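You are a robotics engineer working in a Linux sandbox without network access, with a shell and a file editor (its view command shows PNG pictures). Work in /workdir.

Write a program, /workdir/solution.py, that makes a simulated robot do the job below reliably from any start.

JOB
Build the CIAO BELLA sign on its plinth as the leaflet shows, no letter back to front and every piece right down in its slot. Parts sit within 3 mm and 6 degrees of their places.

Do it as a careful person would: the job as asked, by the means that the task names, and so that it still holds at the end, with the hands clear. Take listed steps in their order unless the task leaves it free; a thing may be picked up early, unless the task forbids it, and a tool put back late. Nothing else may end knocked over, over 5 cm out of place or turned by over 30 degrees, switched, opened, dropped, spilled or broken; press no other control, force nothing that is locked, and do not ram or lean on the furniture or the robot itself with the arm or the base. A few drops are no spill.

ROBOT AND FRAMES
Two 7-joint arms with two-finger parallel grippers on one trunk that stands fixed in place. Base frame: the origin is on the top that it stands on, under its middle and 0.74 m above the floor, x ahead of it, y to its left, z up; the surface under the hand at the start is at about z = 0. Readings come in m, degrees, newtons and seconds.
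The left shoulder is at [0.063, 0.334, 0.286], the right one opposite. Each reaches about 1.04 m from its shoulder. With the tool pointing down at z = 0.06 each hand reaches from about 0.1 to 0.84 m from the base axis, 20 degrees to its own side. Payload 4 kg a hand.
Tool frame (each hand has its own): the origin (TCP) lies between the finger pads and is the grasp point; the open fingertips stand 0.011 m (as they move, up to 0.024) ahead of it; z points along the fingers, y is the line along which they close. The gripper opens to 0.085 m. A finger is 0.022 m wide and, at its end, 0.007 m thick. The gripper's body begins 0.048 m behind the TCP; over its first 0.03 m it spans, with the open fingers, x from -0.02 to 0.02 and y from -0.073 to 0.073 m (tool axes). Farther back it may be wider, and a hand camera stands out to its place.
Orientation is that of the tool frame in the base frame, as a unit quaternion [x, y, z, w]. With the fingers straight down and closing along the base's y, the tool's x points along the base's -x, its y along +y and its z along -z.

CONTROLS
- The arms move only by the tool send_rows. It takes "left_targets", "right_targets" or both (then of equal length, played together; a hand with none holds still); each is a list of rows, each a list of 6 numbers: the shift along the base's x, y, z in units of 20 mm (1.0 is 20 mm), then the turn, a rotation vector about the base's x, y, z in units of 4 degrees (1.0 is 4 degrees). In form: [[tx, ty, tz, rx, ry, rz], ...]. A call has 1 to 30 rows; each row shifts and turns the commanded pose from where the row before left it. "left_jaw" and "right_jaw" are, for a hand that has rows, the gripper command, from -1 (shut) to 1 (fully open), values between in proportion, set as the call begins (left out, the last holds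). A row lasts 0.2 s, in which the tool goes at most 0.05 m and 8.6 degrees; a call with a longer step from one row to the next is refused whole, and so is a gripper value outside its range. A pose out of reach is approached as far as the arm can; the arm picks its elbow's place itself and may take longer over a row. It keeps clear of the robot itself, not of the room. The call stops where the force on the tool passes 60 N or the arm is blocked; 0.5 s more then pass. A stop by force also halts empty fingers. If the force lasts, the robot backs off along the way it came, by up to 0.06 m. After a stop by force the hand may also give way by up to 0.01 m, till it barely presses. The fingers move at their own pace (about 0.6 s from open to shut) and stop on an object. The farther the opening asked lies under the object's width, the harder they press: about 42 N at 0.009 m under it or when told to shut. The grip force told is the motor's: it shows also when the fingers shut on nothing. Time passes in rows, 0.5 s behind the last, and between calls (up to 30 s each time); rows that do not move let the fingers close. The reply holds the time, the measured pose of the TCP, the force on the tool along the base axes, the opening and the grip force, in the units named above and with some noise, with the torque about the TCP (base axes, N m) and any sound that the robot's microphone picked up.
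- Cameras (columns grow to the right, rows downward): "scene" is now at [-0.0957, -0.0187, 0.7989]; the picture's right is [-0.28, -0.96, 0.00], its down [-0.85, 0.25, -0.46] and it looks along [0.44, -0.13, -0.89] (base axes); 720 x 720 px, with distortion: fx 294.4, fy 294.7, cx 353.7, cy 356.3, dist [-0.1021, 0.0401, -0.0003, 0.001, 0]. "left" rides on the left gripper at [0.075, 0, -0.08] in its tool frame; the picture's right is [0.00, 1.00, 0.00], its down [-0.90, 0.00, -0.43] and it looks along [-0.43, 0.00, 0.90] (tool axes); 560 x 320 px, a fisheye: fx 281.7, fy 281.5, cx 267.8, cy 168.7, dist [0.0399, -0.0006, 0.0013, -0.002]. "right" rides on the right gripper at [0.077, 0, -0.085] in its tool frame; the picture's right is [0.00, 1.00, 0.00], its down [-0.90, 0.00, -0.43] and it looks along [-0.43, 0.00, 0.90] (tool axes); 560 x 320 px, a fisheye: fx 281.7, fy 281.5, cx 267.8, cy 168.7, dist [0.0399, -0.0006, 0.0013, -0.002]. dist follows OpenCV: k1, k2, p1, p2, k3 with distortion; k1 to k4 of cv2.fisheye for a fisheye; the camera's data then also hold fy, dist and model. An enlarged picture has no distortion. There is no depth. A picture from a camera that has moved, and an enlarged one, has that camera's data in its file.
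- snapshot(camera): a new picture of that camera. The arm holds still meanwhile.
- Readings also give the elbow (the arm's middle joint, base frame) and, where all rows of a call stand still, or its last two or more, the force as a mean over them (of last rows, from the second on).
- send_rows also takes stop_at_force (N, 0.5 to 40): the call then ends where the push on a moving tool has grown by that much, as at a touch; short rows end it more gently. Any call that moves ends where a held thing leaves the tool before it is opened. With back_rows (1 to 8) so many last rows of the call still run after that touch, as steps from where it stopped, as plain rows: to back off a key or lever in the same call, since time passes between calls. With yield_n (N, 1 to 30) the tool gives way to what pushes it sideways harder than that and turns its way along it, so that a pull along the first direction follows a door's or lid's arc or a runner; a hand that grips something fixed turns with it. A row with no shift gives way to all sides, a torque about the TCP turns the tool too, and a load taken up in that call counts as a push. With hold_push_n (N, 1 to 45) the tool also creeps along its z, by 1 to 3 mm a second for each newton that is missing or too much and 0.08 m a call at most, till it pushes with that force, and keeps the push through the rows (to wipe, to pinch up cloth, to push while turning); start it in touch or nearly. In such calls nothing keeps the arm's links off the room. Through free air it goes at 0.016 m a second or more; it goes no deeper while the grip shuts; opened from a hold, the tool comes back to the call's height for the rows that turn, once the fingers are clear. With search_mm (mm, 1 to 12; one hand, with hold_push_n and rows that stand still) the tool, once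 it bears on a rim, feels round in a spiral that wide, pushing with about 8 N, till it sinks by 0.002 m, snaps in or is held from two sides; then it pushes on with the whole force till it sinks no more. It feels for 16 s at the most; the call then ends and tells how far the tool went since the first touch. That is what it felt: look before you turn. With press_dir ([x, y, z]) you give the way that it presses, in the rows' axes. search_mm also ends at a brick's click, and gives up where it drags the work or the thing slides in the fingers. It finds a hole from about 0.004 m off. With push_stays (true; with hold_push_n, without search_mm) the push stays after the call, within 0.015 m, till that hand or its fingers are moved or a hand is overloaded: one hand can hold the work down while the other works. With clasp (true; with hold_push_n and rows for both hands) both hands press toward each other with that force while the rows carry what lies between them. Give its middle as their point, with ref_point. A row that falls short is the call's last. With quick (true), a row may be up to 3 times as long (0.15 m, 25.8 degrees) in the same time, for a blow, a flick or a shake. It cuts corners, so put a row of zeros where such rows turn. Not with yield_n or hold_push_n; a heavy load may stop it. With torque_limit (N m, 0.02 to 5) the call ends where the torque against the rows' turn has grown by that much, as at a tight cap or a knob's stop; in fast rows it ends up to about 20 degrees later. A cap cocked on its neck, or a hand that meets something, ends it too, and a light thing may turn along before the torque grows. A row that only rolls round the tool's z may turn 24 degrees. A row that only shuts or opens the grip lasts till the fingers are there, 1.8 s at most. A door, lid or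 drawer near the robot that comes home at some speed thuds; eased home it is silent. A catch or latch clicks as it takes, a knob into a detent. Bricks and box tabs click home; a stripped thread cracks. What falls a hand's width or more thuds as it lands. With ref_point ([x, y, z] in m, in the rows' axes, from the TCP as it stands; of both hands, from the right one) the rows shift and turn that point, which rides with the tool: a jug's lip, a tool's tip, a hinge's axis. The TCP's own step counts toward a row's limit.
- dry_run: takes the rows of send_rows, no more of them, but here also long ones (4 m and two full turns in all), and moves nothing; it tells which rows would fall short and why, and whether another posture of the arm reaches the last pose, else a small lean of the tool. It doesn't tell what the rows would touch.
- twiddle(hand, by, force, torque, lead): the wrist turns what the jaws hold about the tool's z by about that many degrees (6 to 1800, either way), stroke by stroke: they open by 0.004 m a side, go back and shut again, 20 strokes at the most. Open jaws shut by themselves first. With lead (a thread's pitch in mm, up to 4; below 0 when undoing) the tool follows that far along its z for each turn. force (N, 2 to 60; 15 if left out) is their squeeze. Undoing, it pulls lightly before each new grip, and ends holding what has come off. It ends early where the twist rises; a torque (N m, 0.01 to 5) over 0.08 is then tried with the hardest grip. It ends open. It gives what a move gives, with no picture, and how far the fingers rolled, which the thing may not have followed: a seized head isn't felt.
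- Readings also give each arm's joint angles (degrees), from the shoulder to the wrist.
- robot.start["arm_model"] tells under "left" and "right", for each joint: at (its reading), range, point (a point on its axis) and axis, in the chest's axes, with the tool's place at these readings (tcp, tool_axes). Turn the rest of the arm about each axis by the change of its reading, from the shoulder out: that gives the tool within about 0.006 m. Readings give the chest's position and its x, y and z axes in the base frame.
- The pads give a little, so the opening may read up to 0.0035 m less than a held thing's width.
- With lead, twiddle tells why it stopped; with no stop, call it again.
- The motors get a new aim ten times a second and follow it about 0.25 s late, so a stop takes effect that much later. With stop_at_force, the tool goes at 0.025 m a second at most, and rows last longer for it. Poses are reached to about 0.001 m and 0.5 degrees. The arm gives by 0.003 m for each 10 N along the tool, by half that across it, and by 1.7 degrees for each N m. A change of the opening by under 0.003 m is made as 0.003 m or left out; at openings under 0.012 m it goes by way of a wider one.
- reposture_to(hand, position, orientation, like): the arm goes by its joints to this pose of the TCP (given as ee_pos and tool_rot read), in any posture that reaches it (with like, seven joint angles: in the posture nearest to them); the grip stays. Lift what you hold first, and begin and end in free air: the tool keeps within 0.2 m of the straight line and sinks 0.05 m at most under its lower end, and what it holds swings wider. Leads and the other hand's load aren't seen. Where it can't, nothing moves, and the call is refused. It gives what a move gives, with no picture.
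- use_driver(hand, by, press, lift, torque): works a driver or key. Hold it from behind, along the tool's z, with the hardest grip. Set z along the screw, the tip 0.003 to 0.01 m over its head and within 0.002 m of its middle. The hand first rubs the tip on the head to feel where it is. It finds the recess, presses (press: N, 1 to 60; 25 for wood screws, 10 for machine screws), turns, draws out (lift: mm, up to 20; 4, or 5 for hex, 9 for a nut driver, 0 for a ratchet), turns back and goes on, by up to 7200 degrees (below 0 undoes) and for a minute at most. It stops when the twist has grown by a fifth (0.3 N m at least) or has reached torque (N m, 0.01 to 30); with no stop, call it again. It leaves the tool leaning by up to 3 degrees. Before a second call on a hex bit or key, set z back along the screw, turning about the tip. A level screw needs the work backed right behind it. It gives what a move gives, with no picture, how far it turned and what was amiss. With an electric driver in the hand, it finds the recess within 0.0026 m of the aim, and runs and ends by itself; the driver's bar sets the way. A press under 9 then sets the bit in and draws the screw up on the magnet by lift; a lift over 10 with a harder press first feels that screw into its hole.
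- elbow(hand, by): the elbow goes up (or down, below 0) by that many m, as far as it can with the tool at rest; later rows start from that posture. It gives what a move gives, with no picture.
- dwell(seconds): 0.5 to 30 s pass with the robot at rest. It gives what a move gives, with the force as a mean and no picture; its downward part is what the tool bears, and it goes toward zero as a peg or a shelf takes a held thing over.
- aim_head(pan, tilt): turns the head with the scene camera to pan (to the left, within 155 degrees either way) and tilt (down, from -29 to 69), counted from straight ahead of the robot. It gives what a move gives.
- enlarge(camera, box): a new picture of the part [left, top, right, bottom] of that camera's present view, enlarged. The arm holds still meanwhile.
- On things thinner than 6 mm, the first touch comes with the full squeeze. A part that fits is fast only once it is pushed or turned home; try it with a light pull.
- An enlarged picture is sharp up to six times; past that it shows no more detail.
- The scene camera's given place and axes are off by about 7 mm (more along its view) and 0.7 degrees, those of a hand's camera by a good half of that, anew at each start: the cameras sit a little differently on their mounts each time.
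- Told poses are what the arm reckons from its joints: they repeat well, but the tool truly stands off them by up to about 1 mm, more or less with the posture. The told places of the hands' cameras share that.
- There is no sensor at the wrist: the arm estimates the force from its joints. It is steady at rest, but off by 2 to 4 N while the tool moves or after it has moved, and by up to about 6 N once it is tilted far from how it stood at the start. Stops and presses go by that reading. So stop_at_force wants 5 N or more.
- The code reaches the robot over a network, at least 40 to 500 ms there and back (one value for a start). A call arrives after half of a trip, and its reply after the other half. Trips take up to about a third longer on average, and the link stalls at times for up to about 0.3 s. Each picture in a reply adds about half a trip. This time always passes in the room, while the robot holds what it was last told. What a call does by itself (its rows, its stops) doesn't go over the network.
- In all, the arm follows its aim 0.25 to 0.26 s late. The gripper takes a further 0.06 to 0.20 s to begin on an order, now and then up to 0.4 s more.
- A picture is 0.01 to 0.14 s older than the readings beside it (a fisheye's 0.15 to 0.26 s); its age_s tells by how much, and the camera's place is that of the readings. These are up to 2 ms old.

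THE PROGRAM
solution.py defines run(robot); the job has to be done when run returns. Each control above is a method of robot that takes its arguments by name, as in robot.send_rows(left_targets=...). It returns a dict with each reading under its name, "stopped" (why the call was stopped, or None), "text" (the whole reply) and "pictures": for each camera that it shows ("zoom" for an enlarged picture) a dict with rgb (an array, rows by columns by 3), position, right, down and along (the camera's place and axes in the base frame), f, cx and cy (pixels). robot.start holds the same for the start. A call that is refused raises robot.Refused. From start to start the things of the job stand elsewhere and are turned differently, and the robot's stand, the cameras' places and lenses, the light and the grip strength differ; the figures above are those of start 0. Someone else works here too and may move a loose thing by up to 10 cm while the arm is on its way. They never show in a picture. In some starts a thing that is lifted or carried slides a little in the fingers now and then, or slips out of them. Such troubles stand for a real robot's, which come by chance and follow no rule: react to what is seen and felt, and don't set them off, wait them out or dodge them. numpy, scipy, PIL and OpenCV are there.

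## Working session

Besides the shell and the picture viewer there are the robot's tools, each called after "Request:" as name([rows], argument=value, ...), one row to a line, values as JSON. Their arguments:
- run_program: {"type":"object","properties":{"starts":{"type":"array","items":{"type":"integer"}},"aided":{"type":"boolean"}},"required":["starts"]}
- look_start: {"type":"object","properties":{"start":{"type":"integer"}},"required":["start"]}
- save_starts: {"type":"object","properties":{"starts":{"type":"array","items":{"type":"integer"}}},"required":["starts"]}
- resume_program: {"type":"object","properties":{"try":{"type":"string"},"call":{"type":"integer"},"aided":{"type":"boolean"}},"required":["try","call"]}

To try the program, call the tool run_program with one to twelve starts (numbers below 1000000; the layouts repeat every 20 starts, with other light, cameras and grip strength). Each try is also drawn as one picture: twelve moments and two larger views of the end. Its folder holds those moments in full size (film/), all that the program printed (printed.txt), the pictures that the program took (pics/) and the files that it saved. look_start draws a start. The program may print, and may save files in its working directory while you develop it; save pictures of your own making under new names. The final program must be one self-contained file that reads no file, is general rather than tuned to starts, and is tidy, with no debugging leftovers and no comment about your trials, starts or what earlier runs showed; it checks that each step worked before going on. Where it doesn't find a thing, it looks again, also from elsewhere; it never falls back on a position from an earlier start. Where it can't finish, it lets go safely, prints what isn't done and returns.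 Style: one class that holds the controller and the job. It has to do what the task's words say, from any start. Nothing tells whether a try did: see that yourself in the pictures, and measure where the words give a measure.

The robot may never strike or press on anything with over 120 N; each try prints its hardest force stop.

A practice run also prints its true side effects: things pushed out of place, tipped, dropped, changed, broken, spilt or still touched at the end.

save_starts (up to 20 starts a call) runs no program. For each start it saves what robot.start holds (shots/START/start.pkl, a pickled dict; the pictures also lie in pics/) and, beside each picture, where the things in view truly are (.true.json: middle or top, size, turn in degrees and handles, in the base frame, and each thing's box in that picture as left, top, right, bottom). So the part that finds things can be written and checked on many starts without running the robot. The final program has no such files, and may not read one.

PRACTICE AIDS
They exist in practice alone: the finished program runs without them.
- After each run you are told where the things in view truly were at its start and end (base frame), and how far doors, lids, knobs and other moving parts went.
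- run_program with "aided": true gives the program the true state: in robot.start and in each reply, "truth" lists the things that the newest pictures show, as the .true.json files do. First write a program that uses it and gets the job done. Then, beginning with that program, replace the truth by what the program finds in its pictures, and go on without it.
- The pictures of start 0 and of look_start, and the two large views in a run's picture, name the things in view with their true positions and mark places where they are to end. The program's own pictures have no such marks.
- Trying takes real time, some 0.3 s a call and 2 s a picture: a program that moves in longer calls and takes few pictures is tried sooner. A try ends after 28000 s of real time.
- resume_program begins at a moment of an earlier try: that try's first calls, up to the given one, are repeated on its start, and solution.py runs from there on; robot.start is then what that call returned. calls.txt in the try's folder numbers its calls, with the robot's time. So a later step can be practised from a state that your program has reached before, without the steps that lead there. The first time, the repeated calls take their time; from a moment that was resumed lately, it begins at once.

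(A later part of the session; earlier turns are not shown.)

```bash
cd /workdir; cat src/a_geom.py src/b_motion.py
```

```text
"""Builds the CIAO BELLA sign: each piece is found by its shape and set in its slot.

Poses are 4 x 4 matrices in metres. The frame of a piece, and that of the plinth, has x along
the reading direction, y to the back and z up; a piece's origin is the underside of its foot.
"""
from collections import Counter
from contextlib import suppress
from itertools import islice, pairwise, product
from types import SimpleNamespace

import cv2
import numpy as np
from numpy.linalg import inv, norm
from scipy.linalg import block_diag
from scipy.ndimage import gaussian_filter1d
from scipy.spatial.transform import Rotation

MM = 1e-3
HANDS = ("left", "right")
IDENTITY = np.eye(4)
NO_POINTS = np.empty((0, 3))

# The leaflet's steps in their order, as (piece, (step of the plinth, slot from the left)).
LEAFLET_ORDER = (
    ("pink B", ("low", 0)), ("pink E", ("low", 1)),
    ("pink L", ("low", 2)), ("pink L", ("low", 3)), ("pink A", ("low", 4)),
    ("blue C", ("high", 1)), ("blue I", ("high", 2)),
    ("blue A", ("high", 3)), ("blue O", ("high", 4)),
    ("yellow lemon", ("high", 0)), ("yellow lemon", ("high", 5)),
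)
KINDS = Counter(kind for kind, _ in LEAFLET_ORDER)

# Sizes of the kit.
PLINTH_HALF = (0.185, 0.057)
RISER_Y = 0.001
STEPS = {"low": (5, -0.033, 0.026), "high": (6, 0.029, 0.092)}  # slots, their y, their z
SLOT_PITCH = 0.058
SLOT_HALF = (0.0122, 0.0062)
TAB = 0.016
THICKNESS = 0.016
FOOT = (0.05, 0.018, 0.006)
HOLDER_HALF, HOLDER_TOP = (0.105, 0.06), 0.022
LEAFLET_HALF, LEAFLET_LENGTH, LEAFLET_LEAN = 0.21, 0.297, 27

# Vision.
COLOURS = {  # ranges of hue, each with the least saturation
    "pink": [(-32, 11, 0.3)], "blue": [(195, 250, 0.33)],
    "yellow": [(36, 62, 0.78), (60, 150, 0.36)], "wood": [(17, 42, 0.36)]}
PIECE_COLOURS = ("pink", "blue", "yellow")
CLEAR_DOUBT, SURE_DOUBT, LOST_DOUBT = 0.17, 0.35, 0.5  # how much pictures speak against a piece
DARK = (12, 24)  # the brightness from which a colour begins to show, and shows fully
RELIEF_CELL = 0.00025
ATTITUDES = {  # first guesses for each shape, their error (mm, degrees), and a doubt on top
    "upright": (3, ((10, 10, 3), (0.3, 0.3, 15)), 0.0),
    "flat": (3, ((10, 10, 1.5), (1, 1, 15)), 0.01),
    "leaning": (8, (15, 15), 0.06)}

# The hand and the arm.
PINCH = 0.012  # from the TCP to the part of the pads that holds a piece
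PAD_HALF = 0.011
APPROACH = 0.06  # how far over its grasp a hand stops to look
ARRIVAL, HOVER = 0.096, 0.046  # the same for a piece over its place
SPARE = 0.013  # how much wider than a piece the fingers open
FULL_OPENING = 0.085
TOOL_LEAN = 60  # how far from straight down the fingers may point to take or leave a piece
DETOUR_COST = 5.0  # the least that a plan by way of the table costs
LINK_RADIUS = 0.048
JOINT_LOW = np.array([-150, -60, -1, 14, -150, 12, -160])
JOINT_HIGH = np.array([150, 100, 1, 143, 150, 113, 160])


def require(condition, trouble):
    if not condition:
        raise RuntimeError(trouble)


# Poses.

def shift(x=0.0, y=0.0, z=0.0):
    pose = np.eye(4)
    pose[:3, 3] = x, y, z
    return pose


def turn(axis, degrees):
    i, j = {"x": (1, 2), "y": (2, 0), "z": (0, 1)}[axis]
    cos, sin = np.cos(np.radians(degrees)), np.sin(np.radians(degrees))
    pose = np.eye(4)
    pose[i, i], pose[i, j], pose[j, i], pose[j, j] = cos, -sin, sin, cos
    return pose


def frame(origin, rotation):
    pose = shift(*origin)
    pose[:3, :3] = rotation
    return pose


def from_twist(twist):
    return frame(twist[:3], Rotation.from_rotvec(twist[3:]).as_matrix())


def to_twist(pose):
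    return np.r_[pose[:3, 3], Rotation.from_matrix(pose[:3, :3]).as_rotvec()]


def apart(a, b):
    """The distance (m) and the angle (degrees) between two poses."""
    twist = to_twist(inv(a) @ b)
    return norm(twist[:3]), np.degrees(norm(twist[3:]))


def blend(a, b, share):
    return a @ from_twist(share * to_twist(inv(a) @ b))


def line(start, end, stride=0.04):
    """Poses on the straight way to an end, each no more than a row from the last."""
    distance, angle = apart(start, end)
    count = int(max(distance / stride, angle / 8)) + 1
    return [blend(start, end, share) for share in np.arange(1, count + 1) / count]


def way_out(pose, height, ahead):
    """Poses from one up to a height and then, if it is near the robot, ahead by a distance."""
    path = [pose]
    if pose[2, 3] < height:
        path += line(pose, shift(z=height - pose[2, 3]) @ pose)
    if ahead and pose[0, 3] < 0.3:
        path += line(path[-1], shift(ahead) @ path[-1])
    return path


def to_rows(path):
    """The rows of send_rows that lead from the first pose of a path through the others."""
    turns = Rotation.from_matrix([b[:3, :3] @ a[:3, :3].T for a, b in pairwise(path)])
    return np.hstack([np.diff([pose[:3, 3] for pose in path], axis=0) / 0.02,
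                      turns.as_rotvec(degrees=True) / 4]).tolist()


def moved(pose, points):
    return np.asarray(points) @ pose[:3, :3].T + pose[:3, 3]


def unit(vectors):
    return vectors / np.maximum(norm(vectors, axis=-1, keepdims=True), 1e-12)


def dot(a, b):
    return np.sum(a * b, axis=-1)


def ramp(values, zero, one):
    return np.clip((values - zero) / (one - zero), 0, 1)


def lean(pose):
    """How far the z of a pose is from upright, in degrees."""
    return np.degrees(np.arccos(np.clip(pose[2, 2], -1, 1)))


def is_level(pose):
    """Whether a piece stands upright or lies flat."""
    return bool(np.abs(pose[2, 1:3]).max() > np.cos(np.radians(3)))


def heading(pose):
    return np.degrees(np.arctan2(pose[1, 0], pose[0, 0]))


def backed(tool, distance):
    """A tool pose drawn up as steeply as it can be without shifting the fingers sideways."""
    return shift(*distance * unit((0, 0, 1) - tool[2, 1] * tool[:3, 1])) @ tool


def ball(centre, radius):
    return centre + radius * unit(np.array(list(product((-1, 0, 1), repeat=3))))


def subset(table, keep):
    return SimpleNamespace(**{name: rows[keep] for name, rows in vars(table).items()})


# Solids are boxes with rounded edges: (pose, half sizes, radius).

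def box(pose, low, high):
    low, high = np.array(low), np.array(high)
    return pose @ shift(*(low + high) / 2), (high - low) / 2, 0.0


def rod(a, b, radius):
    a, b = np.array(a, float), np.array(b, float)
    rotation = Rotation.align_vectors([b - a], [[0, 0, 1]])[0].as_matrix()
    return frame((a + b) / 2, rotation), np.array([0, 0, norm(b - a) / 2]), radius


def placed(pose, solids):
    return [(pose @ own, half, radius) for own, half, radius in solids]


def stacked(solids):
    poses, halves, radii = (np.array(part) for part in zip(*solids))
    return SimpleNamespace(into=inv(poses), half=halves, radius=radii)


def within(stack, points):
    """The points in the frame of each solid of a stack, as solids by axes by points."""
    return stack.into[:, :3, :3] @ points.T + stack.into[:, :3, 3:]


def distances(stack, points):
    """How far each point is from each solid, below zero inside."""
    beyond = np.abs(within(stack, points)) - stack.half[..., None]
    outside = np.sqrt(np.sum(np.maximum(beyond, 0) ** 2, axis=1))
    return outside + np.minimum(beyond.max(axis=1), 0) - stack.radius[:, None]


def least_gap(stack, points):
    """The least distance of points from solids, told up to 0.03 m."""
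    middle = points.mean(axis=0)
    near = distances(stack, middle[None])[:, 0] < norm(points - middle, axis=1).max() + 0.03
    return distances(subset(stack, near), points).min(initial=0.03)


def hidden(solids, points, eye):
    """Which points have a solid between themselves and the eye."""
    stack = stacked(solids)
    start = within(stack, points)
    ray = within(stack, eye[None]) - start + 1e-12
    half = (stack.half + stack.radius[:, None])[..., None]
    a, b = (-half - start) / ray, (half - start) / ray
    enter, leave = np.minimum(a, b).max(axis=1), np.maximum(a, b).min(axis=1)
    return ((enter < leave) & (leave > 0) & (enter < 1)).any(axis=0)


def skin(solids, spacing):
    """Points on the faces of boxes."""
    points = []
    for pose, half, _ in solids:
        axes = [np.linspace(-1, 1, int(np.ceil(2 * h / spacing)) + 1) for h in half]
        grid = np.array(list(product(*axes)))
        points.append(moved(pose, grid[np.abs(grid).max(axis=1) == 1] * half))
    return np.vstack(points)


# The gripper and its grasps.

def fingertip(opening):
    """How far the fingertips stand ahead of the TCP."""
    return np.sqrt(0.057 ** 2 - (opening / 2 - 0.005) ** 2) - 0.032


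def finger_solids(opening):
    """Both fingers with their linkage, in the tool frame."""
    pad, tip = opening / 2, fingertip(opening)
    hinge, knuckle = (pad + 0.0075, tip - 0.044), (pad + 0.0255, tip - 0.051)
    links = ((hinge, (0.0127, -0.076), 0.02), (hinge, knuckle, 0.0135),
             (knuckle, (0.06, -0.061 - 0.3 * opening), 0.0135))
    finger = [box(IDENTITY, (-PAD_HALF, pad, tip - 0.0375), (PAD_HALF, pad + 0.007, tip)),
              box(IDENTITY, (-0.008, pad + 0.007, tip - 0.042), (0.008, pad + 0.0125, tip - 0.006))]
    for (y0, z0), (y1, z1), width in links:
        along = shift(0, y0, z0) @ turn("x", np.degrees(np.arctan2(z1 - z0, y1 - y0)))
        length = np.hypot(y1 - y0, z1 - z0)
        finger.append(box(along, (-width, -0.005, -0.006), (width, length + 0.005, 0.006)))
    return finger + placed(turn("z", 180), finger)


def hand_solids(opening):
    """The gripper in the tool frame; its last five solids are the wrist and the cameras."""
    return finger_solids(opening) + [
        box(IDENTITY, (-0.015, -0.02, -0.065), (0.015, 0.02, -0.047)),
        box(IDENTITY, (-0.015, -0.04, -0.1), (0.015, 0.04, -0.065)),
        box(IDENTITY, (-0.036, -0.036, -0.17), (0.036, 0.036, -0.095)),
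        box(IDENTITY, (-0.053, -0.016, -0.12), (-0.03, 0.016, -0.08)),
        box(IDENTITY, (0.036, -0.045, -0.167), (0.077, 0.045, -0.127)),
        box(IDENTITY, (0.036, -0.008, -0.122), (0.07, 0.008, -0.1)),
        box(shift(0.081, 0, -0.098) @ turn("y", -25), (-0.014, -0.016, -0.013),
            (0.014, 0.016, 0.011)),
    ]


def both_ways(pose, width, cost):
    """The two grasps at a tool pose in a piece's frame, with the camera on either side."""
    return [SimpleNamespace(pose=pose @ turn("z", flip), width=width, cost=cost)
            for flip in (0, 180)]


def face_grasps(pinch):
    """Grasps of the two faces of a piece from above: those that suit a slot."""
    for tilt in (0, 12, -12, 22, -22, 32, -32, 42, -42, 52, -52):
        pose = shift(*pinch) @ turn("y", tilt) @ turn("x", 180) @ shift(z=-PINCH)
        yield from both_ways(pose, THICKNESS, abs(tilt) / (30 if tilt > 0 else 20))


def foot_grasps():
    """Grasps of a foot by its ends or its faces, with which a fallen piece can be righted."""
    length, thickness, height = FOOT
    for side, tilt in product((-1, 1), (35, 45, 55)):
        corner = shift(0, -side * 0.004, height) @ turn("x", 180 - side * tilt)
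        pose = corner @ shift(0, -side * PAD_HALF, -fingertip(length)) @ turn("z", 90)
        yield from both_ways(pose, length, 2 + abs(tilt - 45) / 30)
    for end, tilt in product((-1, 1), (40, 55, 90, 135, 180)):
        pose = shift(end * 0.013, 0, 0.007) @ turn("y", end * tilt) @ turn("x", 180)
        yield from both_ways(pose @ shift(z=-PINCH), thickness, 2.5)


def rim_grasps(rim):
    """Grasps of a lying piece from straight above, wherever its rim has two opposite spots."""
    for angle in range(0, 180, 15):
        along, _, aside = moved(turn("y", -angle), rim).T
        for offset in np.arange(aside.min() - 0.007, aside.max() + 0.008, 0.005):
            pad, lane = (np.abs(aside - offset) < PAD_HALF + margin for margin in (0, 0.0025))
            low, high = along[pad].min(), along[pad].max()
            a, b = (aside[pad & (np.abs(along - end) < 0.4 * MM)] for end in (low, high))
            overlap = min(a.max(), b.max()) - max(a.min(), b.min())
            if (overlap > -0.08 * (high - low) and np.ptp(along[lane]) < high - low + 0.003 < 0.07
                    and max(np.abs(a - offset).min(), np.abs(b - offset).min()) < 0.008):
                for side in (-1, 1):
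                    pose = (turn("y", angle) @ shift((low + high) / 2, 0, offset)
                            @ turn("x", side * 90) @ turn("z", 90)
                            @ shift(z=0.004 - fingertip(high - low)))
                    yield from both_ways(pose, high - low, 2 + 3 * ramp(overlap, 0.004, -0.002))


# The shapes of the kit.

def arc(x, z, rx, rz, start, end):
    angles = np.radians(np.linspace(start, end, int(abs(end - start) / 15) + 2))
    return list(zip(x + rx * np.cos(angles), z + rz * np.sin(angles)))


def mirrored(outline):
    return [(-x, z) for x, z in reversed(outline)]


def drawings():
    """The faces of the pieces in mm over the foot: their parts as (half thickness, outline,
    holes), whether they read the same from behind, and where the fingers take them."""
    half_a = [(9, 11.4), (11.8, 0), (23.3, 0), (7.7, 58)]
    half_i = [(13, 0), (13, 11), (5.5, 11), (5.5, 47), (13, 47), (13, 58)]
    half_lemon = ([(7, 0)] + arc(0, 18, 21, 17, -70.5, -13) + [(24.3, 16.1), (26, 18), (24.3, 19.9)]
                  + arc(0, 18, 21, 17, 13, 84))
    leaf = [(9.8, 33), (14.5, 37.3), (17.8, 43.2), (18.8, 50.6), (11.6, 48.9), (5.8, 45),
            (2, 39.8), (0.7, 34.9)]
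    bowls = arc(2.5, 18, 18, 18, -90, 48) + arc(1.2, 41.5, 16.5, 16.5, -33, 90)
    return {
        "A": ([(8, half_a + mirrored(half_a), [(-5.6, 23), (0, 45), (5.6, 23)])], True, (0, 38)),
        "B": ([(8, [(-19.5, 58), (-19.5, 0)] + bowls,
                [(-8.5, 11), (-8.5, 25)] + arc(2.5, 18, 7, 7, 90, -90),
                [(-8.5, 36), (-8.5, 47)] + arc(1.2, 41.5, 5.5, 5.5, 90, -90))], False, (-5, 39)),
        "C": ([(8, arc(3, 29, 23.5, 29, 50, 310) + arc(3, 29, 12.5, 18, 305, 55))],
              False, (-8, 40)),
        "E": ([(8, [(-18, 0), (18, 0), (18, 11), (-7, 11), (-7, 24), (13, 24), (13, 35), (-7, 35),
                    (-7, 47), (18, 47), (18, 58), (-18, 58)])], False, (-7, 39)),
        "I": ([(8, half_i + mirrored(half_i))], True, (0, 39)),
        "L": ([(8, [(-18, 0), (18, 0), (18, 11), (-7, 11), (-7, 58), (-18, 58)])],
              False, (-12.5, 39)),
        "O": ([(8, arc(0, 29, 22.5, 29, 0, 360)[1:], arc(0, 29, 11.5, 18, 360, 0)[1:])],
              True, (0, 42)),
        "lemon": ([(8, half_lemon + mirrored(half_lemon)), (6, leaf), (6, mirrored(leaf))],
                  True, (0, 22)),
    }


def edge_points(a, b, spacing):
    count = max(1, round(norm(b - a) / spacing))
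    return a + (b - a) * ((np.arange(count) + 0.5) / count)[:, None]


def edge_table(edges):
    """Joins edges into arrays with a row for each point. An edge is (points, its direction,
    the normals of its two faces, the direction away from the body)."""
    names = ("point", "along", "first", "second", "away")
    return SimpleNamespace(**{
        name: np.vstack([np.broadcast_to(edge[i], edge[0].shape) for edge in edges])
< truncated lines 376-611 >
...((height - points[..., 2:]) / (eye[2] - points[..., 2:]), 0, 1)
    return points + share * (eye - points)


def silhouette(model, to_camera, view, size):
    """The pixels that the coloured part of a piece covers."""
    image = np.zeros((size, size), np.uint8)
    for half, loops in model.prisms:
        faces = [[np.rint(16 * to_pixels(view, moved(to_camera, np.insert(loop, 1, y, axis=1))))
                  .astype(np.int32) for loop in loops] for y in (-half, half)]
        cv2.fillPoly(image, faces[0], 1, shift=4)
        for front, back in zip(*faces):
            for wall in np.stack([front, np.roll(front, 1, 0), np.roll(back, 1, 0), back], axis=1):
                cv2.fillConvexPoly(image, wall, 1, shift=4)
    return image


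def grown(mask, pixels):
    return cv2.dilate(mask, cv2.getStructuringElement(cv2.MORPH_ELLIPSE, (2 * pixels + 1,) * 2))


class SignBuilder:
    """The controller of the two arms and the job that they do."""

    def __init__(self, robot):
        self.robot = robot
        self.state = dict(robot.start)
        self.lens = dict(robot.start["pictures"])
        self.aim = {hand: self.tool(hand) for hand in HANDS}
        self.arms = {hand: self.arm_geometry(hand) for hand in HANDS}
        self.camera_mount = {hand: inv(self.tool(hand)) @ told_pose(self.lens[hand])
                             for hand in HANDS}
        self.camera_error = {hand: estimate(IDENTITY, error((4, 4, 9), 0.45)) for hand in HANDS}
        self.camera_error["scene"] = estimate(IDENTITY, error((7, 7, 14), 0.7))
        self.models = {shape: piece_model(*drawing) for shape, drawing in drawings().items()}
        self.skins = {}
        self.table = self.plinth = self.leaflet = None
        self.holders, self.pieces = [], []
        self.held = None  # the piece in a hand, with that hand, its grasp and its true grip
        self.lost_at = NO_POINTS  # where a piece was last missed

    # The arms.

    def tool(self, hand):
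        rotation = Rotation.from_quat(self.state[f"{hand}_tool_rot"]).as_matrix()
        return frame(self.state[f"{hand}_ee_pos"], rotation)

    def joints(self, hand):
        return np.array(self.state[f"{hand}_joint angles"])

    def opening(self, hand):
        return self.state[f"{hand}_gripper_width"]

    def arm_geometry(self, hand):
        model = self.state["arm_model"][hand]
        points = np.array(model["point"])
        shoulder = np.add(self.state["chest position"], (*points[0, :2], points[1, 2]))
        return SimpleNamespace(shoulder=shoulder, side=-np.sign(model["axis"][0][2]),
                               upper=norm(points[3] - points[1]), fore=norm(points[5] - points[3]),
                               wrist=norm(model["tcp"] - points[5]))

    def forward(self, hand, joints):
        """The tool's pose at these joint angles, and the shoulder, elbow and wrist."""
        arm = self.arms[hand]
        q = joints * (-arm.side, 1, arm.side, 1, arm.side, 1, arm.side)
        elbow = shift(*arm.shoulder) @ turn("z", q[0]) @ turn("y", q[1]) @ shift(z=arm.upper)
        wrist = elbow @ turn("z", q[2]) @ turn("y", q[3]) @ shift(z=arm.fore)
        tool = wrist @ turn("z", q[4]) @ turn("y", q[5]) @ turn("z", q[6] + 180)
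        return tool @ shift(z=arm.wrist), np.array([arm.shoulder, elbow[:3, 3], wrist[:3, 3]])

    def posture(self, hand, pose, near=None):
        """The joint angles for a pose with the elbow straight up. With `near` they are unwrapped
        toward those angles; without, None stands for a pose that is not well within reach."""
        arm = self.arms[hand]
        reach = pose[:3, 3] - arm.wrist * pose[:3, 2] - arm.shoulder
        cos = (reach @ reach - arm.upper ** 2 - arm.fore ** 2) / (2 * arm.upper * arm.fore)
        bend = np.arccos(np.clip(cos, -1, 1))
        pitch = (np.arctan2(norm(reach[:2]), reach[2])
                 - np.arctan2(arm.fore * np.sin(bend), arm.upper + arm.fore * np.cos(bend)))
        swing, pitch, bend = np.degrees([np.arctan2(reach[1], reach[0]), pitch, bend])
        rest = turn("y", -pitch - bend) @ turn("z", -swing) @ pose @ turn("z", 180)
        twist, roll = np.degrees(np.arctan2((rest[1, 2], rest[2, 1]), (rest[0, 2], -rest[2, 0])))
        joints = np.array([-arm.side * swing, pitch, 0, bend,
                           arm.side * twist, lean(rest), arm.side * roll])
        if near is not None:
            joints[6] += 360 * round((near[4] + near[6] - joints[4] - joints[6]) / 360)
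            return joints
        return joints if np.all((JOINT_LOW <= joints) & (joints <= JOINT_HIGH)) else None

    def resting(self, hand):
        """The posture in which an arm waits: high and turned out of the other's way."""
        return np.array([-65, 0, 0, 98, 0, 82, np.clip(self.joints(hand)[6], -100, 100)])

    # What is in the way.

    def arm_solids(self, hand, joints):
        tool, points = self.forward(hand, joints)
        links = [rod(a, b, LINK_RADIUS) for a, b in pairwise([*points, moved(tool, (0, 0, -0.19))])]
        swing = shift(*points[0]) @ turn("z", -self.arms[hand].side * joints[0])
        return links + [box(swing, (-0.046, -0.075, -0.09), (0.046, 0.075, 0.05))]

    def trunk_solids(self):
        bases = [rod(arm.shoulder * (1, 1, 0), arm.shoulder, LINK_RADIUS)
                 for arm in self.arms.values()]
        return bases + [rod((0, 0, 0), (0, 0, 0.09), 0.048),
                        rod((-0.01, 0, 0.1), (-0.1, 0, 0.66), 0.022),
                        box(IDENTITY, (-0.06, -0.03, 0.05), (0.075, 0.03, 0.14))]

    def thing_solids(self, pieces=()):
        """The plinth, the leaflet and the given pieces."""
        solids = [solid for piece in pieces for solid in placed(piece.pose, piece.model.solids)]
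        if self.plinth:
            solids += placed(self.plinth.pose, self.plinth.model.solids)
        if self.leaflet is not None:
            sheet = self.leaflet @ turn("x", -LEAFLET_LEAN)
            solids.append(box(sheet, (-LEAFLET_HALF - 0.005, -0.005, 0),
                              (LEAFLET_HALF + 0.005, 0.06, LEAFLET_LENGTH + 0.005)))
        return solids

    def holder_solids(self):
        return [box(pose, (*np.negative(HOLDER_HALF), 0), (*HOLDER_HALF, HOLDER_TOP))
                for pose in self.holders]

    def others(self, piece):
        return [other for other in self.pieces if other is not piece]

    def obstacles(self, hand, piece=None, other_resting=True):
        """All that a hand has to keep clear of, but for a piece that it works on. Till the table
        has been seen, that is whatever is lower than the leaflet."""
        room = [box(IDENTITY, (-2, -2, -1), (2, 2, 0 if self.table else LEAFLET_LENGTH))]
        if self.table:
            room += [box(IDENTITY, (self.table.far, -2, 0), (2, 2, 2)),
                     box(IDENTITY, (-2, -2, 0), (2, self.table.right - 0.1, 0.28))]
        other = HANDS[hand == "left"]
        joints = self.resting(other) if other_resting else self.joints(other)
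        robot = self.trunk_solids() + self.arm_solids(other, joints) + [
            box(self.forward(other, joints)[0], (-0.053, -0.074, -0.17), (0.097, 0.074, 0.025))]
        return stacked(room + self.holder_solids() + self.thing_solids(self.others(piece))
                       + [(pose, half, radius + 0.008) for pose, half, radius in robot])

    def clearance(self, hand, pose, opening, obstacles, load=NO_POINTS):
        """The least gap that the hand, its arm and a load (points in the tool frame) leave."""
        key = round(opening, 3)
        if key not in self.skins:
            self.skins[key] = skin(hand_solids(key), 0.011)
        points = moved(pose, np.vstack([self.skins[key], load]))
        shoulder, elbow, wrist = self.forward(hand, self.posture(hand, pose, np.zeros(7)))[1]
        links = np.vstack([np.linspace(moved(pose, (0, 0, -0.19)), wrist, 4),
                           np.linspace(wrist, elbow, 8)])
        upper_arm = unit(elbow - shoulder)
        along = np.maximum((points - shoulder) @ upper_arm, 0)
        own = norm(points - shoulder - along[:, None] * upper_arm, axis=1)
        return min(least_gap(obstacles, points), own.min() - LINK_RADIUS - 0.012,
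                   distances(obstacles, links).min() - LINK_RADIUS)

    # Finding a way.

    def sweep(self, hand, start, end, straight):
        """Poses between two postures, eased at both ends: the tool turns as the joints would
        turn it, and goes either straight or as the joints would take it."""
        shares = np.linspace(0, 1, 41)
        first, last = (self.forward(hand, joints)[0][:3, 3] for joints in (start, end))

        def at(share):
            pose = self.forward(hand, start + share * (end - start))[0]
            return frame(first + share * (last - first), pose[:3, :3]) if straight else pose

        steps = [apart(a, b) for a, b in pairwise(map(at, shares))]
        rows = np.r_[0, np.cumsum([max(d / 0.042, a / 7.8, 1e-6) for d, a in steps])]
        pace = np.r_[0.5, np.ones(int(rows[-1])), 0.5]
        return list(map(at, np.interp(np.cumsum(pace) / pace.sum() * rows[-1], rows, shares)))

    def paths(self, hand, start, joints, goal):
        """Ways that an arm can take from a pose and its joint angles to a posture: the direct
        one, then ever higher ones, then such as keep farther from the trunk."""
        end = self.forward(hand, goal)[0]
        for ahead, height in product((0, 0.1), (0, 0.18, 0.21, 0.24, 0.27, 0.31, 0.35, 0.4)):
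            rise, fall = (way_out(pose, height, ahead) for pose in (start, end))
            first, last = self.posture(hand, rise[-1], joints), self.posture(hand, fall[-1], goal)
            if (not 0 < height < min(start[2, 3], end[2, 3]) and first[3] > 5
                    and all(self.posture(hand, pose) is not None for pose in fall[1:])):
                across = self.sweep(hand, first, last, True)
                if all(8 < q[3] < 142 and q[5] > 10 and abs(q[0]) < 150
                       for q in (self.posture(hand, pose, goal) for pose in across)):
                    yield rise[1:] + across + fall[:-1][::-1]
                yield rise[1:] + self.sweep(hand, first, last, False) + fall[:-1][::-1]

    def route(self, hand, start, joints, goal, *body):
        """The lowest way that keeps a good gap, or failing that a narrow one, or None. The gap
        may shrink further toward tight ends. The body is what `clearance` takes."""
        ends = [(self.clearance(hand, pose, *body), pose[:3, 3])
                for pose in (start, self.forward(hand, goal)[0])]

        def is_clear(pose, margin):
            wanted = [gap - 0.002 + 0.1 * norm(pose[:3, 3] - end) for gap, end in ends]
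            return self.clearance(hand, pose, *body) >= min(margin, *wanted)

        for margin in (0.018, 0.006):
            for path in self.paths(hand, start, joints, goal):
                if all(is_clear(blend(a, b, 0.5), margin) and is_clear(b, margin)
                       for a, b in pairwise([start] + path)):
                    return path
        return None

    # Moving.

    def in_reach(self, hand, path):
        """Asks the robot whether it can follow a path from where the hand is."""
        kept = np.linspace(0, len(path) - 1, min(len(path), 30)).round().astype(int)
        rows = to_rows([self.aim[hand]] + [path[i] for i in kept])
        return "fall short" not in self.robot.dry_run(**{f"{hand}_targets": rows})["text"]

    def note(self, hand, reply):
        """Takes in the readings after a move, and notices when a held piece has gone."""
        self.state.update(reply)
        self.aim[hand] = self.tool(hand)
        piece = self.held
        if piece and piece.hand == hand:
            piece.pose = self.tool(hand) @ piece.grip
            if ("left the tool" in (reply["stopped"] or "")
                    or self.opening(hand) < piece.grasp.width / 3):
                self.held = None
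                self.lose(piece, "slipped out of the fingers")

    def follow(self, hand, path, opening=None, **options):
        """Takes the tool through poses. Returns why it stopped, or None."""
        if opening is not None:
            options[f"{hand}_jaw"] = 2 * min(opening / FULL_OPENING, 1) - 1
        for first in range(0, len(path), 30):
            part = path[first:first + 30]
            options[f"{hand}_targets"] = to_rows([self.aim[hand]] + part)
            reply = self.robot.send_rows(**options)
            self.note(hand, reply)
            if reply["stopped"]:
                return reply["stopped"]
            if "hold_push_n" not in options and apart(part[-1], self.tool(hand))[0] < 0.004:
                self.aim[hand] = blend(part[-1], self.tool(hand), 0.3)
        return None

    def slide(self, hand, pose, stride=0.03, **options):
        return self.follow(hand, line(self.aim[hand], pose, stride), **options)

    def stay(self, hand, opening=None, **options):
        """Lets the fingers move, or the tool press, while it goes nowhere."""
        self.follow(hand, [self.aim[hand]] * 3, opening, **options)

    def reposture(self, hand, goal):
        pose = self.forward(hand, goal)[0]
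        try:
            reply = self.robot.reposture_to(
                hand=hand, position=pose[:3, 3].tolist(), like=goal.tolist(),
                orientation=Rotation.from_matrix(pose[:3, :3]).as_quat().tolist())
        except self.robot.Refused:
            return False
        self.note(hand, reply)
        return not reply["stopped"]

    def travel(self, hand, goal, opening=None):
        """Takes an arm clear of everything to a posture. Returns whether it got there."""
        piece = self.held
        load = moved(piece.grip, piece.model.skin) if piece and piece.hand == hand else NO_POINTS
        path = self.route(hand, self.aim[hand], self.joints(hand), goal,
                          max(self.opening(hand), opening or 0),
                          self.obstacles(hand, piece, other_resting=False), load)
        if path is None:
            return False
        if not self.in_reach(hand, path):
            upright = self.posture(hand, self.aim[hand])
            if upright is None or not (self.reposture(hand, upright) and self.in_reach(hand, path)):
                return False
        if self.follow(hand, path, opening):
            return False
        if abs(self.joints(hand)[2]) > 30 or abs(self.joints(hand)[6]) > 168:
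            self.reposture(hand, goal)
        return apart(self.tool(hand), path[-1])[0] < 0.005

    def rest(self, hand):
        """Takes an arm to where it waits. Returns whether it is there."""
        goal = self.resting(hand)
        there = apart(self.tool(hand), self.forward(hand, goal)[0])[0] < 0.03
        return there or self.travel(hand, goal)

    def send(self, hand, goal, opening=None):
        """Takes one arm to a posture after the other has made room."""
        return self.rest(HANDS[hand == "left"]) and self.travel(hand, goal, opening)
```

```bash
cd /workdir; sed -n 374,612p src/a_geom.py
```

```text
    return SimpleNamespace(**{
        name: np.vstack([np.broadcast_to(edge[i], edge[0].shape) for edge in edges])
        for i, name in enumerate(names)})


def prism_edges(half, loop):
    """The edges that a loop in x and z makes when it is drawn out along y."""
    across = np.array([0.0, 1.0, 0.0])
    corners = np.insert(loop, 1, 0, axis=1)
    along = unit(np.roll(corners, -1, axis=0) - corners)
    outward = np.cross(across, along)
    for i, (a, b) in enumerate(zip(corners, np.roll(corners, -1, axis=0))):
        for side in (across, -across):
            points = edge_points(a, b, 3 * MM) + side * half
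            yield points, along[i], outward[i], side, outward[i] + side
        if outward[i - 1] @ along[i] < 0:
            ridge = edge_points(a - across * half, a + across * half, 3 * MM)
            yield ridge, across, outward[i - 1], outward[i], outward[i - 1] + outward[i]


def inside(relief, points):
    """Which points lie in a piece, given the map of its half thickness over x and z."""
    cells = np.rint((points[..., ::2] + 0.04) / RELIEF_CELL).astype(int).clip(0, len(relief) - 1)
    return np.abs(points[..., 1]) < relief[cells[..., 1], cells[..., 0]]


def piece_model(parts, symmetric, pinch):
    """All that vision and planning need to know of one shape."""
    foot = (8.85, [(-24.85, -5.9), (24.85, -5.9), (24.85, 0), (-24.85, 0)])
    prisms = [(half * MM, [np.array(loop) * MM + (0, FOOT[2]) for loop in loops])
              for half, *loops in parts + [foot]]
    relief = np.zeros((480, 480))
    for half, loops in prisms:
        cells = [np.rint((loop + 0.04) / RELIEF_CELL).astype(np.int32) for loop in loops]
        relief = np.maximum(relief, cv2.fillPoly(np.zeros_like(relief), cells, half - 0.3 * MM))
    edges = edge_table([edge for half, loops in prisms for loop in loops
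                        for edge in prism_edges(half, loop)])
    covered = inside(relief, edges.point + 0.6 * MM * edges.first - 0.5 * MM * edges.second)
    tab = np.array([(-0.012, 0), (-0.012, -TAB), (0.012, -TAB), (0.012, 0)])
    outlines = [loops[0] for _, loops in prisms] + [tab]
    rim = np.insert(np.vstack([edge_points(a, b, 0.5 * MM) for loop in outlines
                               for a, b in zip(loop, np.roll(loop, -1, axis=0))]), 1, 0, axis=1)
    body = rim[rim[:, 2] > FOOT[2] + MM]
    solids = [box(IDENTITY, (body[:, 0].min(), -THICKNESS / 2, FOOT[2]),
                  (body[:, 0].max(), THICKNESS / 2, body[:, 2].max())),
              box(IDENTITY, np.multiply(FOOT, (-0.5, -0.5, 0)), np.multiply(FOOT, (0.5, 0.5, 1))),
              box(IDENTITY, (-0.012, -0.006, -TAB), (0.012, 0.006, 0))]
    faces = list(face_grasps(np.array([pinch[0] * MM, 0, pinch[1] * MM + FOOT[2]])))
    return SimpleNamespace(
        prisms=prisms, edges=subset(edges, ~covered), relief=cv2.erode(relief, np.ones((5, 5))),
        solids=solids, skin=skin(solids, 0.01), symmetric=symmetric,
        hull=np.vstack([edges.point, skin(solids[1:], 1)]),
        middle=np.array([0, 0, body[:, 2].max() / 2]), face_grasps=faces,
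        other_grasps=[*foot_grasps(), *rim_grasps(rim)])


def rested(model, pose, height=0.0):
    """A pose of a piece, shifted up or down till its lowest point is at a height."""
    return shift(z=height - moved(pose, model.hull)[:, 2].min()) @ pose


def middle_of(piece):
    return moved(piece.pose, piece.model.middle)


def on_ground(model, pose, expected_error):
    """An estimate of a loose piece, with its error about its middle along the room's axes."""
    return estimate(pose, expected_error, frame(model.middle, pose[:3, :3].T))


def turned(model, a, b):
    """The angle between two poses of a piece, which may look the same from behind."""
    return min(apart(a, b @ turn("z", flip))[1] for flip in (0, 180)[:1 + model.symmetric])


def slid_guesses(tool, grip):
    """Estimates of a held piece: where it was in the fingers, and where it may have slid to."""
    downward = -backed(tool, 1)[:3, 3] + tool[:3, 3]
    for slide, angle in ((0, 0), (7, 0), (14, 0), (7, 9), (7, -9), (14, 9), (14, -9), (21, 0),
                         (-7, 0), (7, 20), (7, -20)):
        pinch = tool @ shift(z=PINCH)
        pose = shift(*slide * MM * downward) @ pinch @ turn("y", angle) @ inv(pinch) @ tool @ grip
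        yield estimate(pose, error((4, 0.4, 4), (0.5, 5, 0.5)), inv(grip))


def facing_cost(piece, before, after):
    """The cost of turning an upright letter round so that it shows its other face."""
    is_letter = piece.model.symmetric and piece.colour != "yellow"
    upright = max(lean(before), lean(after)) < 10
    return 4 * (is_letter and upright and before[:3, 0] @ after[:3, 0] < 0.1)


def plan_for(piece, hold, pose, slot, cost):
    """A plan to take a piece with a hold to a pose: in a slot, or with none on the table."""
    cost += apart(piece.pose, pose)[0]
    return SimpleNamespace(piece=piece, hand=hold.hand, grasp=hold.grasp, pose=pose, slot=slot,
                           cost=cost)


def slot_pose(step, index):
    count, y, z = STEPS[step]
    return shift((index - (count - 1) / 2) * SLOT_PITCH, y, z)


def plinth_model():
    """The plinth's solids, the edges of its top faces and slots, and pairs of points on and
    beside it of which the first looks whiter."""
    length, depth = PLINTH_HALF
    up, edges, solids, pairs = np.array([0.0, 0.0, 1.0]), [], [], []

    def rectangle(middle, half, spacing, sides, sign):
        corners = middle + np.array([(-1, -1, 0), (1, -1, 0), (1, 1, 0), (-1, 1, 0)]) * (*half, 0)
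        for i in sides:
            a, b = corners[i], corners[(i + 1) % 4]
            away = sign * np.cross(unit(b - a), up)
            edges.append((edge_points(a, b, spacing), unit(b - a), away, up, away))

    for step, front, back, sides in (("low", -depth, RISER_Y, (0, 1, 3)),
                                     ("high", RISER_Y, depth, (1, 2, 3))):
        count, y, z = STEPS[step]
        solids.append(box(IDENTITY, (-length, front, 0), (length, back, z)))
        rectangle(np.array([0, (front + back) / 2, z]), (length, (back - front) / 2),
                  8 * MM, sides, 1)
        for index in range(count):
            slot = slot_pose(step, index)[:3, 3]
            rectangle(slot, SLOT_HALF, 3 * MM, range(4), -1)
            pairs += [(slot + (side * 0.018, 0, 0), slot + (side * 0.007, 0, 0))
                      for side in (-1, 1)]
        pairs += [((side * (length - 0.005), y + dy, z), (side * (length + 0.01), y + dy, z))
                  for side in (-1, 1) for dy in (-0.012, 0.012)]
    for x in np.linspace(-0.174, 0.174, 7):
        pairs += [((x, depth - 0.005, STEPS["high"][2]), (x, depth + 0.006, STEPS["high"][2])),
                  ((x, 0.005 - depth, STEPS["low"][2]), (x, -depth - 0.012, 0))]
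    return SimpleNamespace(edges=edge_table(edges), solids=solids, pairs=np.array(pairs),
                           relief=None)


def holder_pairs():
    """Pairs of points just within and just without the border of a holder's top."""
    length, depth = HOLDER_HALF
    pairs = []
    for side in (-1, 1):
        pairs += [[(x, side * (depth + offset), HOLDER_TOP) for offset in (-0.005, 0.006)]
                  for x in np.linspace(-0.095, 0.095, 9)]
        pairs += [[(side * (length + offset), y, HOLDER_TOP) for offset in (-0.005, 0.006)]
                  for y in np.linspace(-0.05, 0.05, 6)]
    return np.array(pairs)


def leaflet_pairs():
    """Pairs of points just within and just without the border of the leaning leaflet."""
    pairs = [((side * (LEAFLET_HALF - 0.005), 0, z), (side * (LEAFLET_HALF + 0.007), 0, z))
             for side in (-1, 1) for z in np.linspace(0.02, LEAFLET_LENGTH - 0.02, 8)]
    for x in np.linspace(-0.19, 0.19, 8):
        pairs += [((x, 0, 0.006), (x, 0, -0.008)),
                  ((x, 0, LEAFLET_LENGTH - 0.006), (x, 0, LEAFLET_LENGTH + 0.008))]
    return moved(turn("x", -LEAFLET_LEAN), pairs)


# Estimates and pictures.

def error(millimetres, degrees):
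    """The expected error of a pose along and about its three axes."""
    return np.r_[np.ones(3) * millimetres * MM, np.radians(np.ones(3) * degrees)]


def estimate(pose, expected_error, pivot=IDENTITY):
    """A pose that pictures may correct, by about an error in a pivot frame that rides on it."""
    lever = np.eye(6)
    lever[:3, 3:] = np.cross(pivot[:3, 3], np.eye(3))
    weight = block_diag(pivot[:3, :3].T, pivot[:3, :3].T) @ lever / expected_error[:, None]
    return SimpleNamespace(pose=pose, prior=pose, weight=weight)


def expect(thing, guess):
    vars(thing).update(vars(guess))


def told_pose(picture):
    axes = np.column_stack([picture["right"], picture["down"], picture["along"]])
    return frame(picture["position"], Rotation.from_matrix(axes).as_matrix())


def to_pixels(view, points):
    """Where an undistorted picture shows points that are given in the camera's frame."""
    return points[..., :2] / np.maximum(points[..., 2:], 1e-3) * view.f + view.centre


def to_rays(view, pixels):
    return np.insert((pixels - view.centre) / view.f, 2, 1, axis=-1)


def sampled(image, pixels, outside=0.0):
    return cv2.remap(image, pixels.astype(np.float32), None, cv2.INTER_LINEAR,
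                     borderValue=(outside,) * 3)


def colour_share(rgb, colour, gloss=1.0):
    """How surely each pixel has one of the colours of the job, from 0 to 1. With a gloss, that
    many times paler will do."""
    hue, saturation, value = cv2.split(cv2.cvtColor(rgb, cv2.COLOR_RGB2HSV))
    saturation *= gloss
    share = 0
    for low, high, palest in COLOURS[colour]:
        off = np.abs((hue - (low + high) / 2 + 180) % 360 - 180) - (high - low) / 2
        share = np.maximum(share, ramp(off, 4, -4) * ramp(saturation, palest - 0.05, palest + 0.05))
    return (share * ramp(value, *DARK)).astype(np.float32)


def edge_offsets(profiles, margin, colour, outline):
    """Where in each run of pixels a thing of a colour has its edge, counted from the middle, and
    whether it shows one. The runs lead outward and have a margin at both ends."""
    slope = gaussian_filter1d(profiles, 1.5, axis=1, order=1)[:, margin:-margin]
    inner, outer = profiles[:, :-2 * margin], profiles[:, 2 * margin:]
    if colour == "white":
        fitting = ramp(inner.min(axis=2) / (inner.max(axis=2) + 1), 0.5, 0.62)
        sharpness, contrast = -slope[..., 2], (inner - outer)[..., 2] / (inner[..., 2] + 20)
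    else:
        share = colour_share(profiles, colour)
        own, beyond = share[:, :-2 * margin], share[:, 2 * margin:]
        fitting = own * np.where(outline[:, None], 1 - 0.75 * beyond, beyond)
        sharpness = norm(slope, axis=2)
        contrast = norm(inner - outer, axis=2) / (norm(inner, axis=2) + 30)
    rows, last = np.arange(len(profiles)), slope.shape[1] - 1
    nearness = 1 - 0.5 * np.linspace(-1, 1, last + 1) ** 2
    best = np.argmax(np.maximum(sharpness, 0) * fitting * nearness, axis=1)
    for _ in range(3):
        nearby = np.clip(best[:, None] + (-1, 0, 1), 0, last)
        best = nearby[rows, np.argmax(sharpness[rows[:, None], nearby], axis=1)]
    before, peak, after = (sharpness[rows, np.clip(best + i, 0, last)] for i in (-1, 0, 1))
    exact = best + 0.5 * (after - before) / np.maximum(2 * peak - before - after, 1e-6)
    found = ((fitting * contrast)[rows, best] > 0.035) & (best > 0) & (best < last)
    return exact.clip(0, last) - last / 2, found


def raised(points, eye, height):
    """Points drawn toward the eye till they are not under a height."""
    share = np.clip((height - points[..., 2:]) / (eye[2] - points[..., 2:]), 0, 1)
    return points + share * (eye - points)
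```

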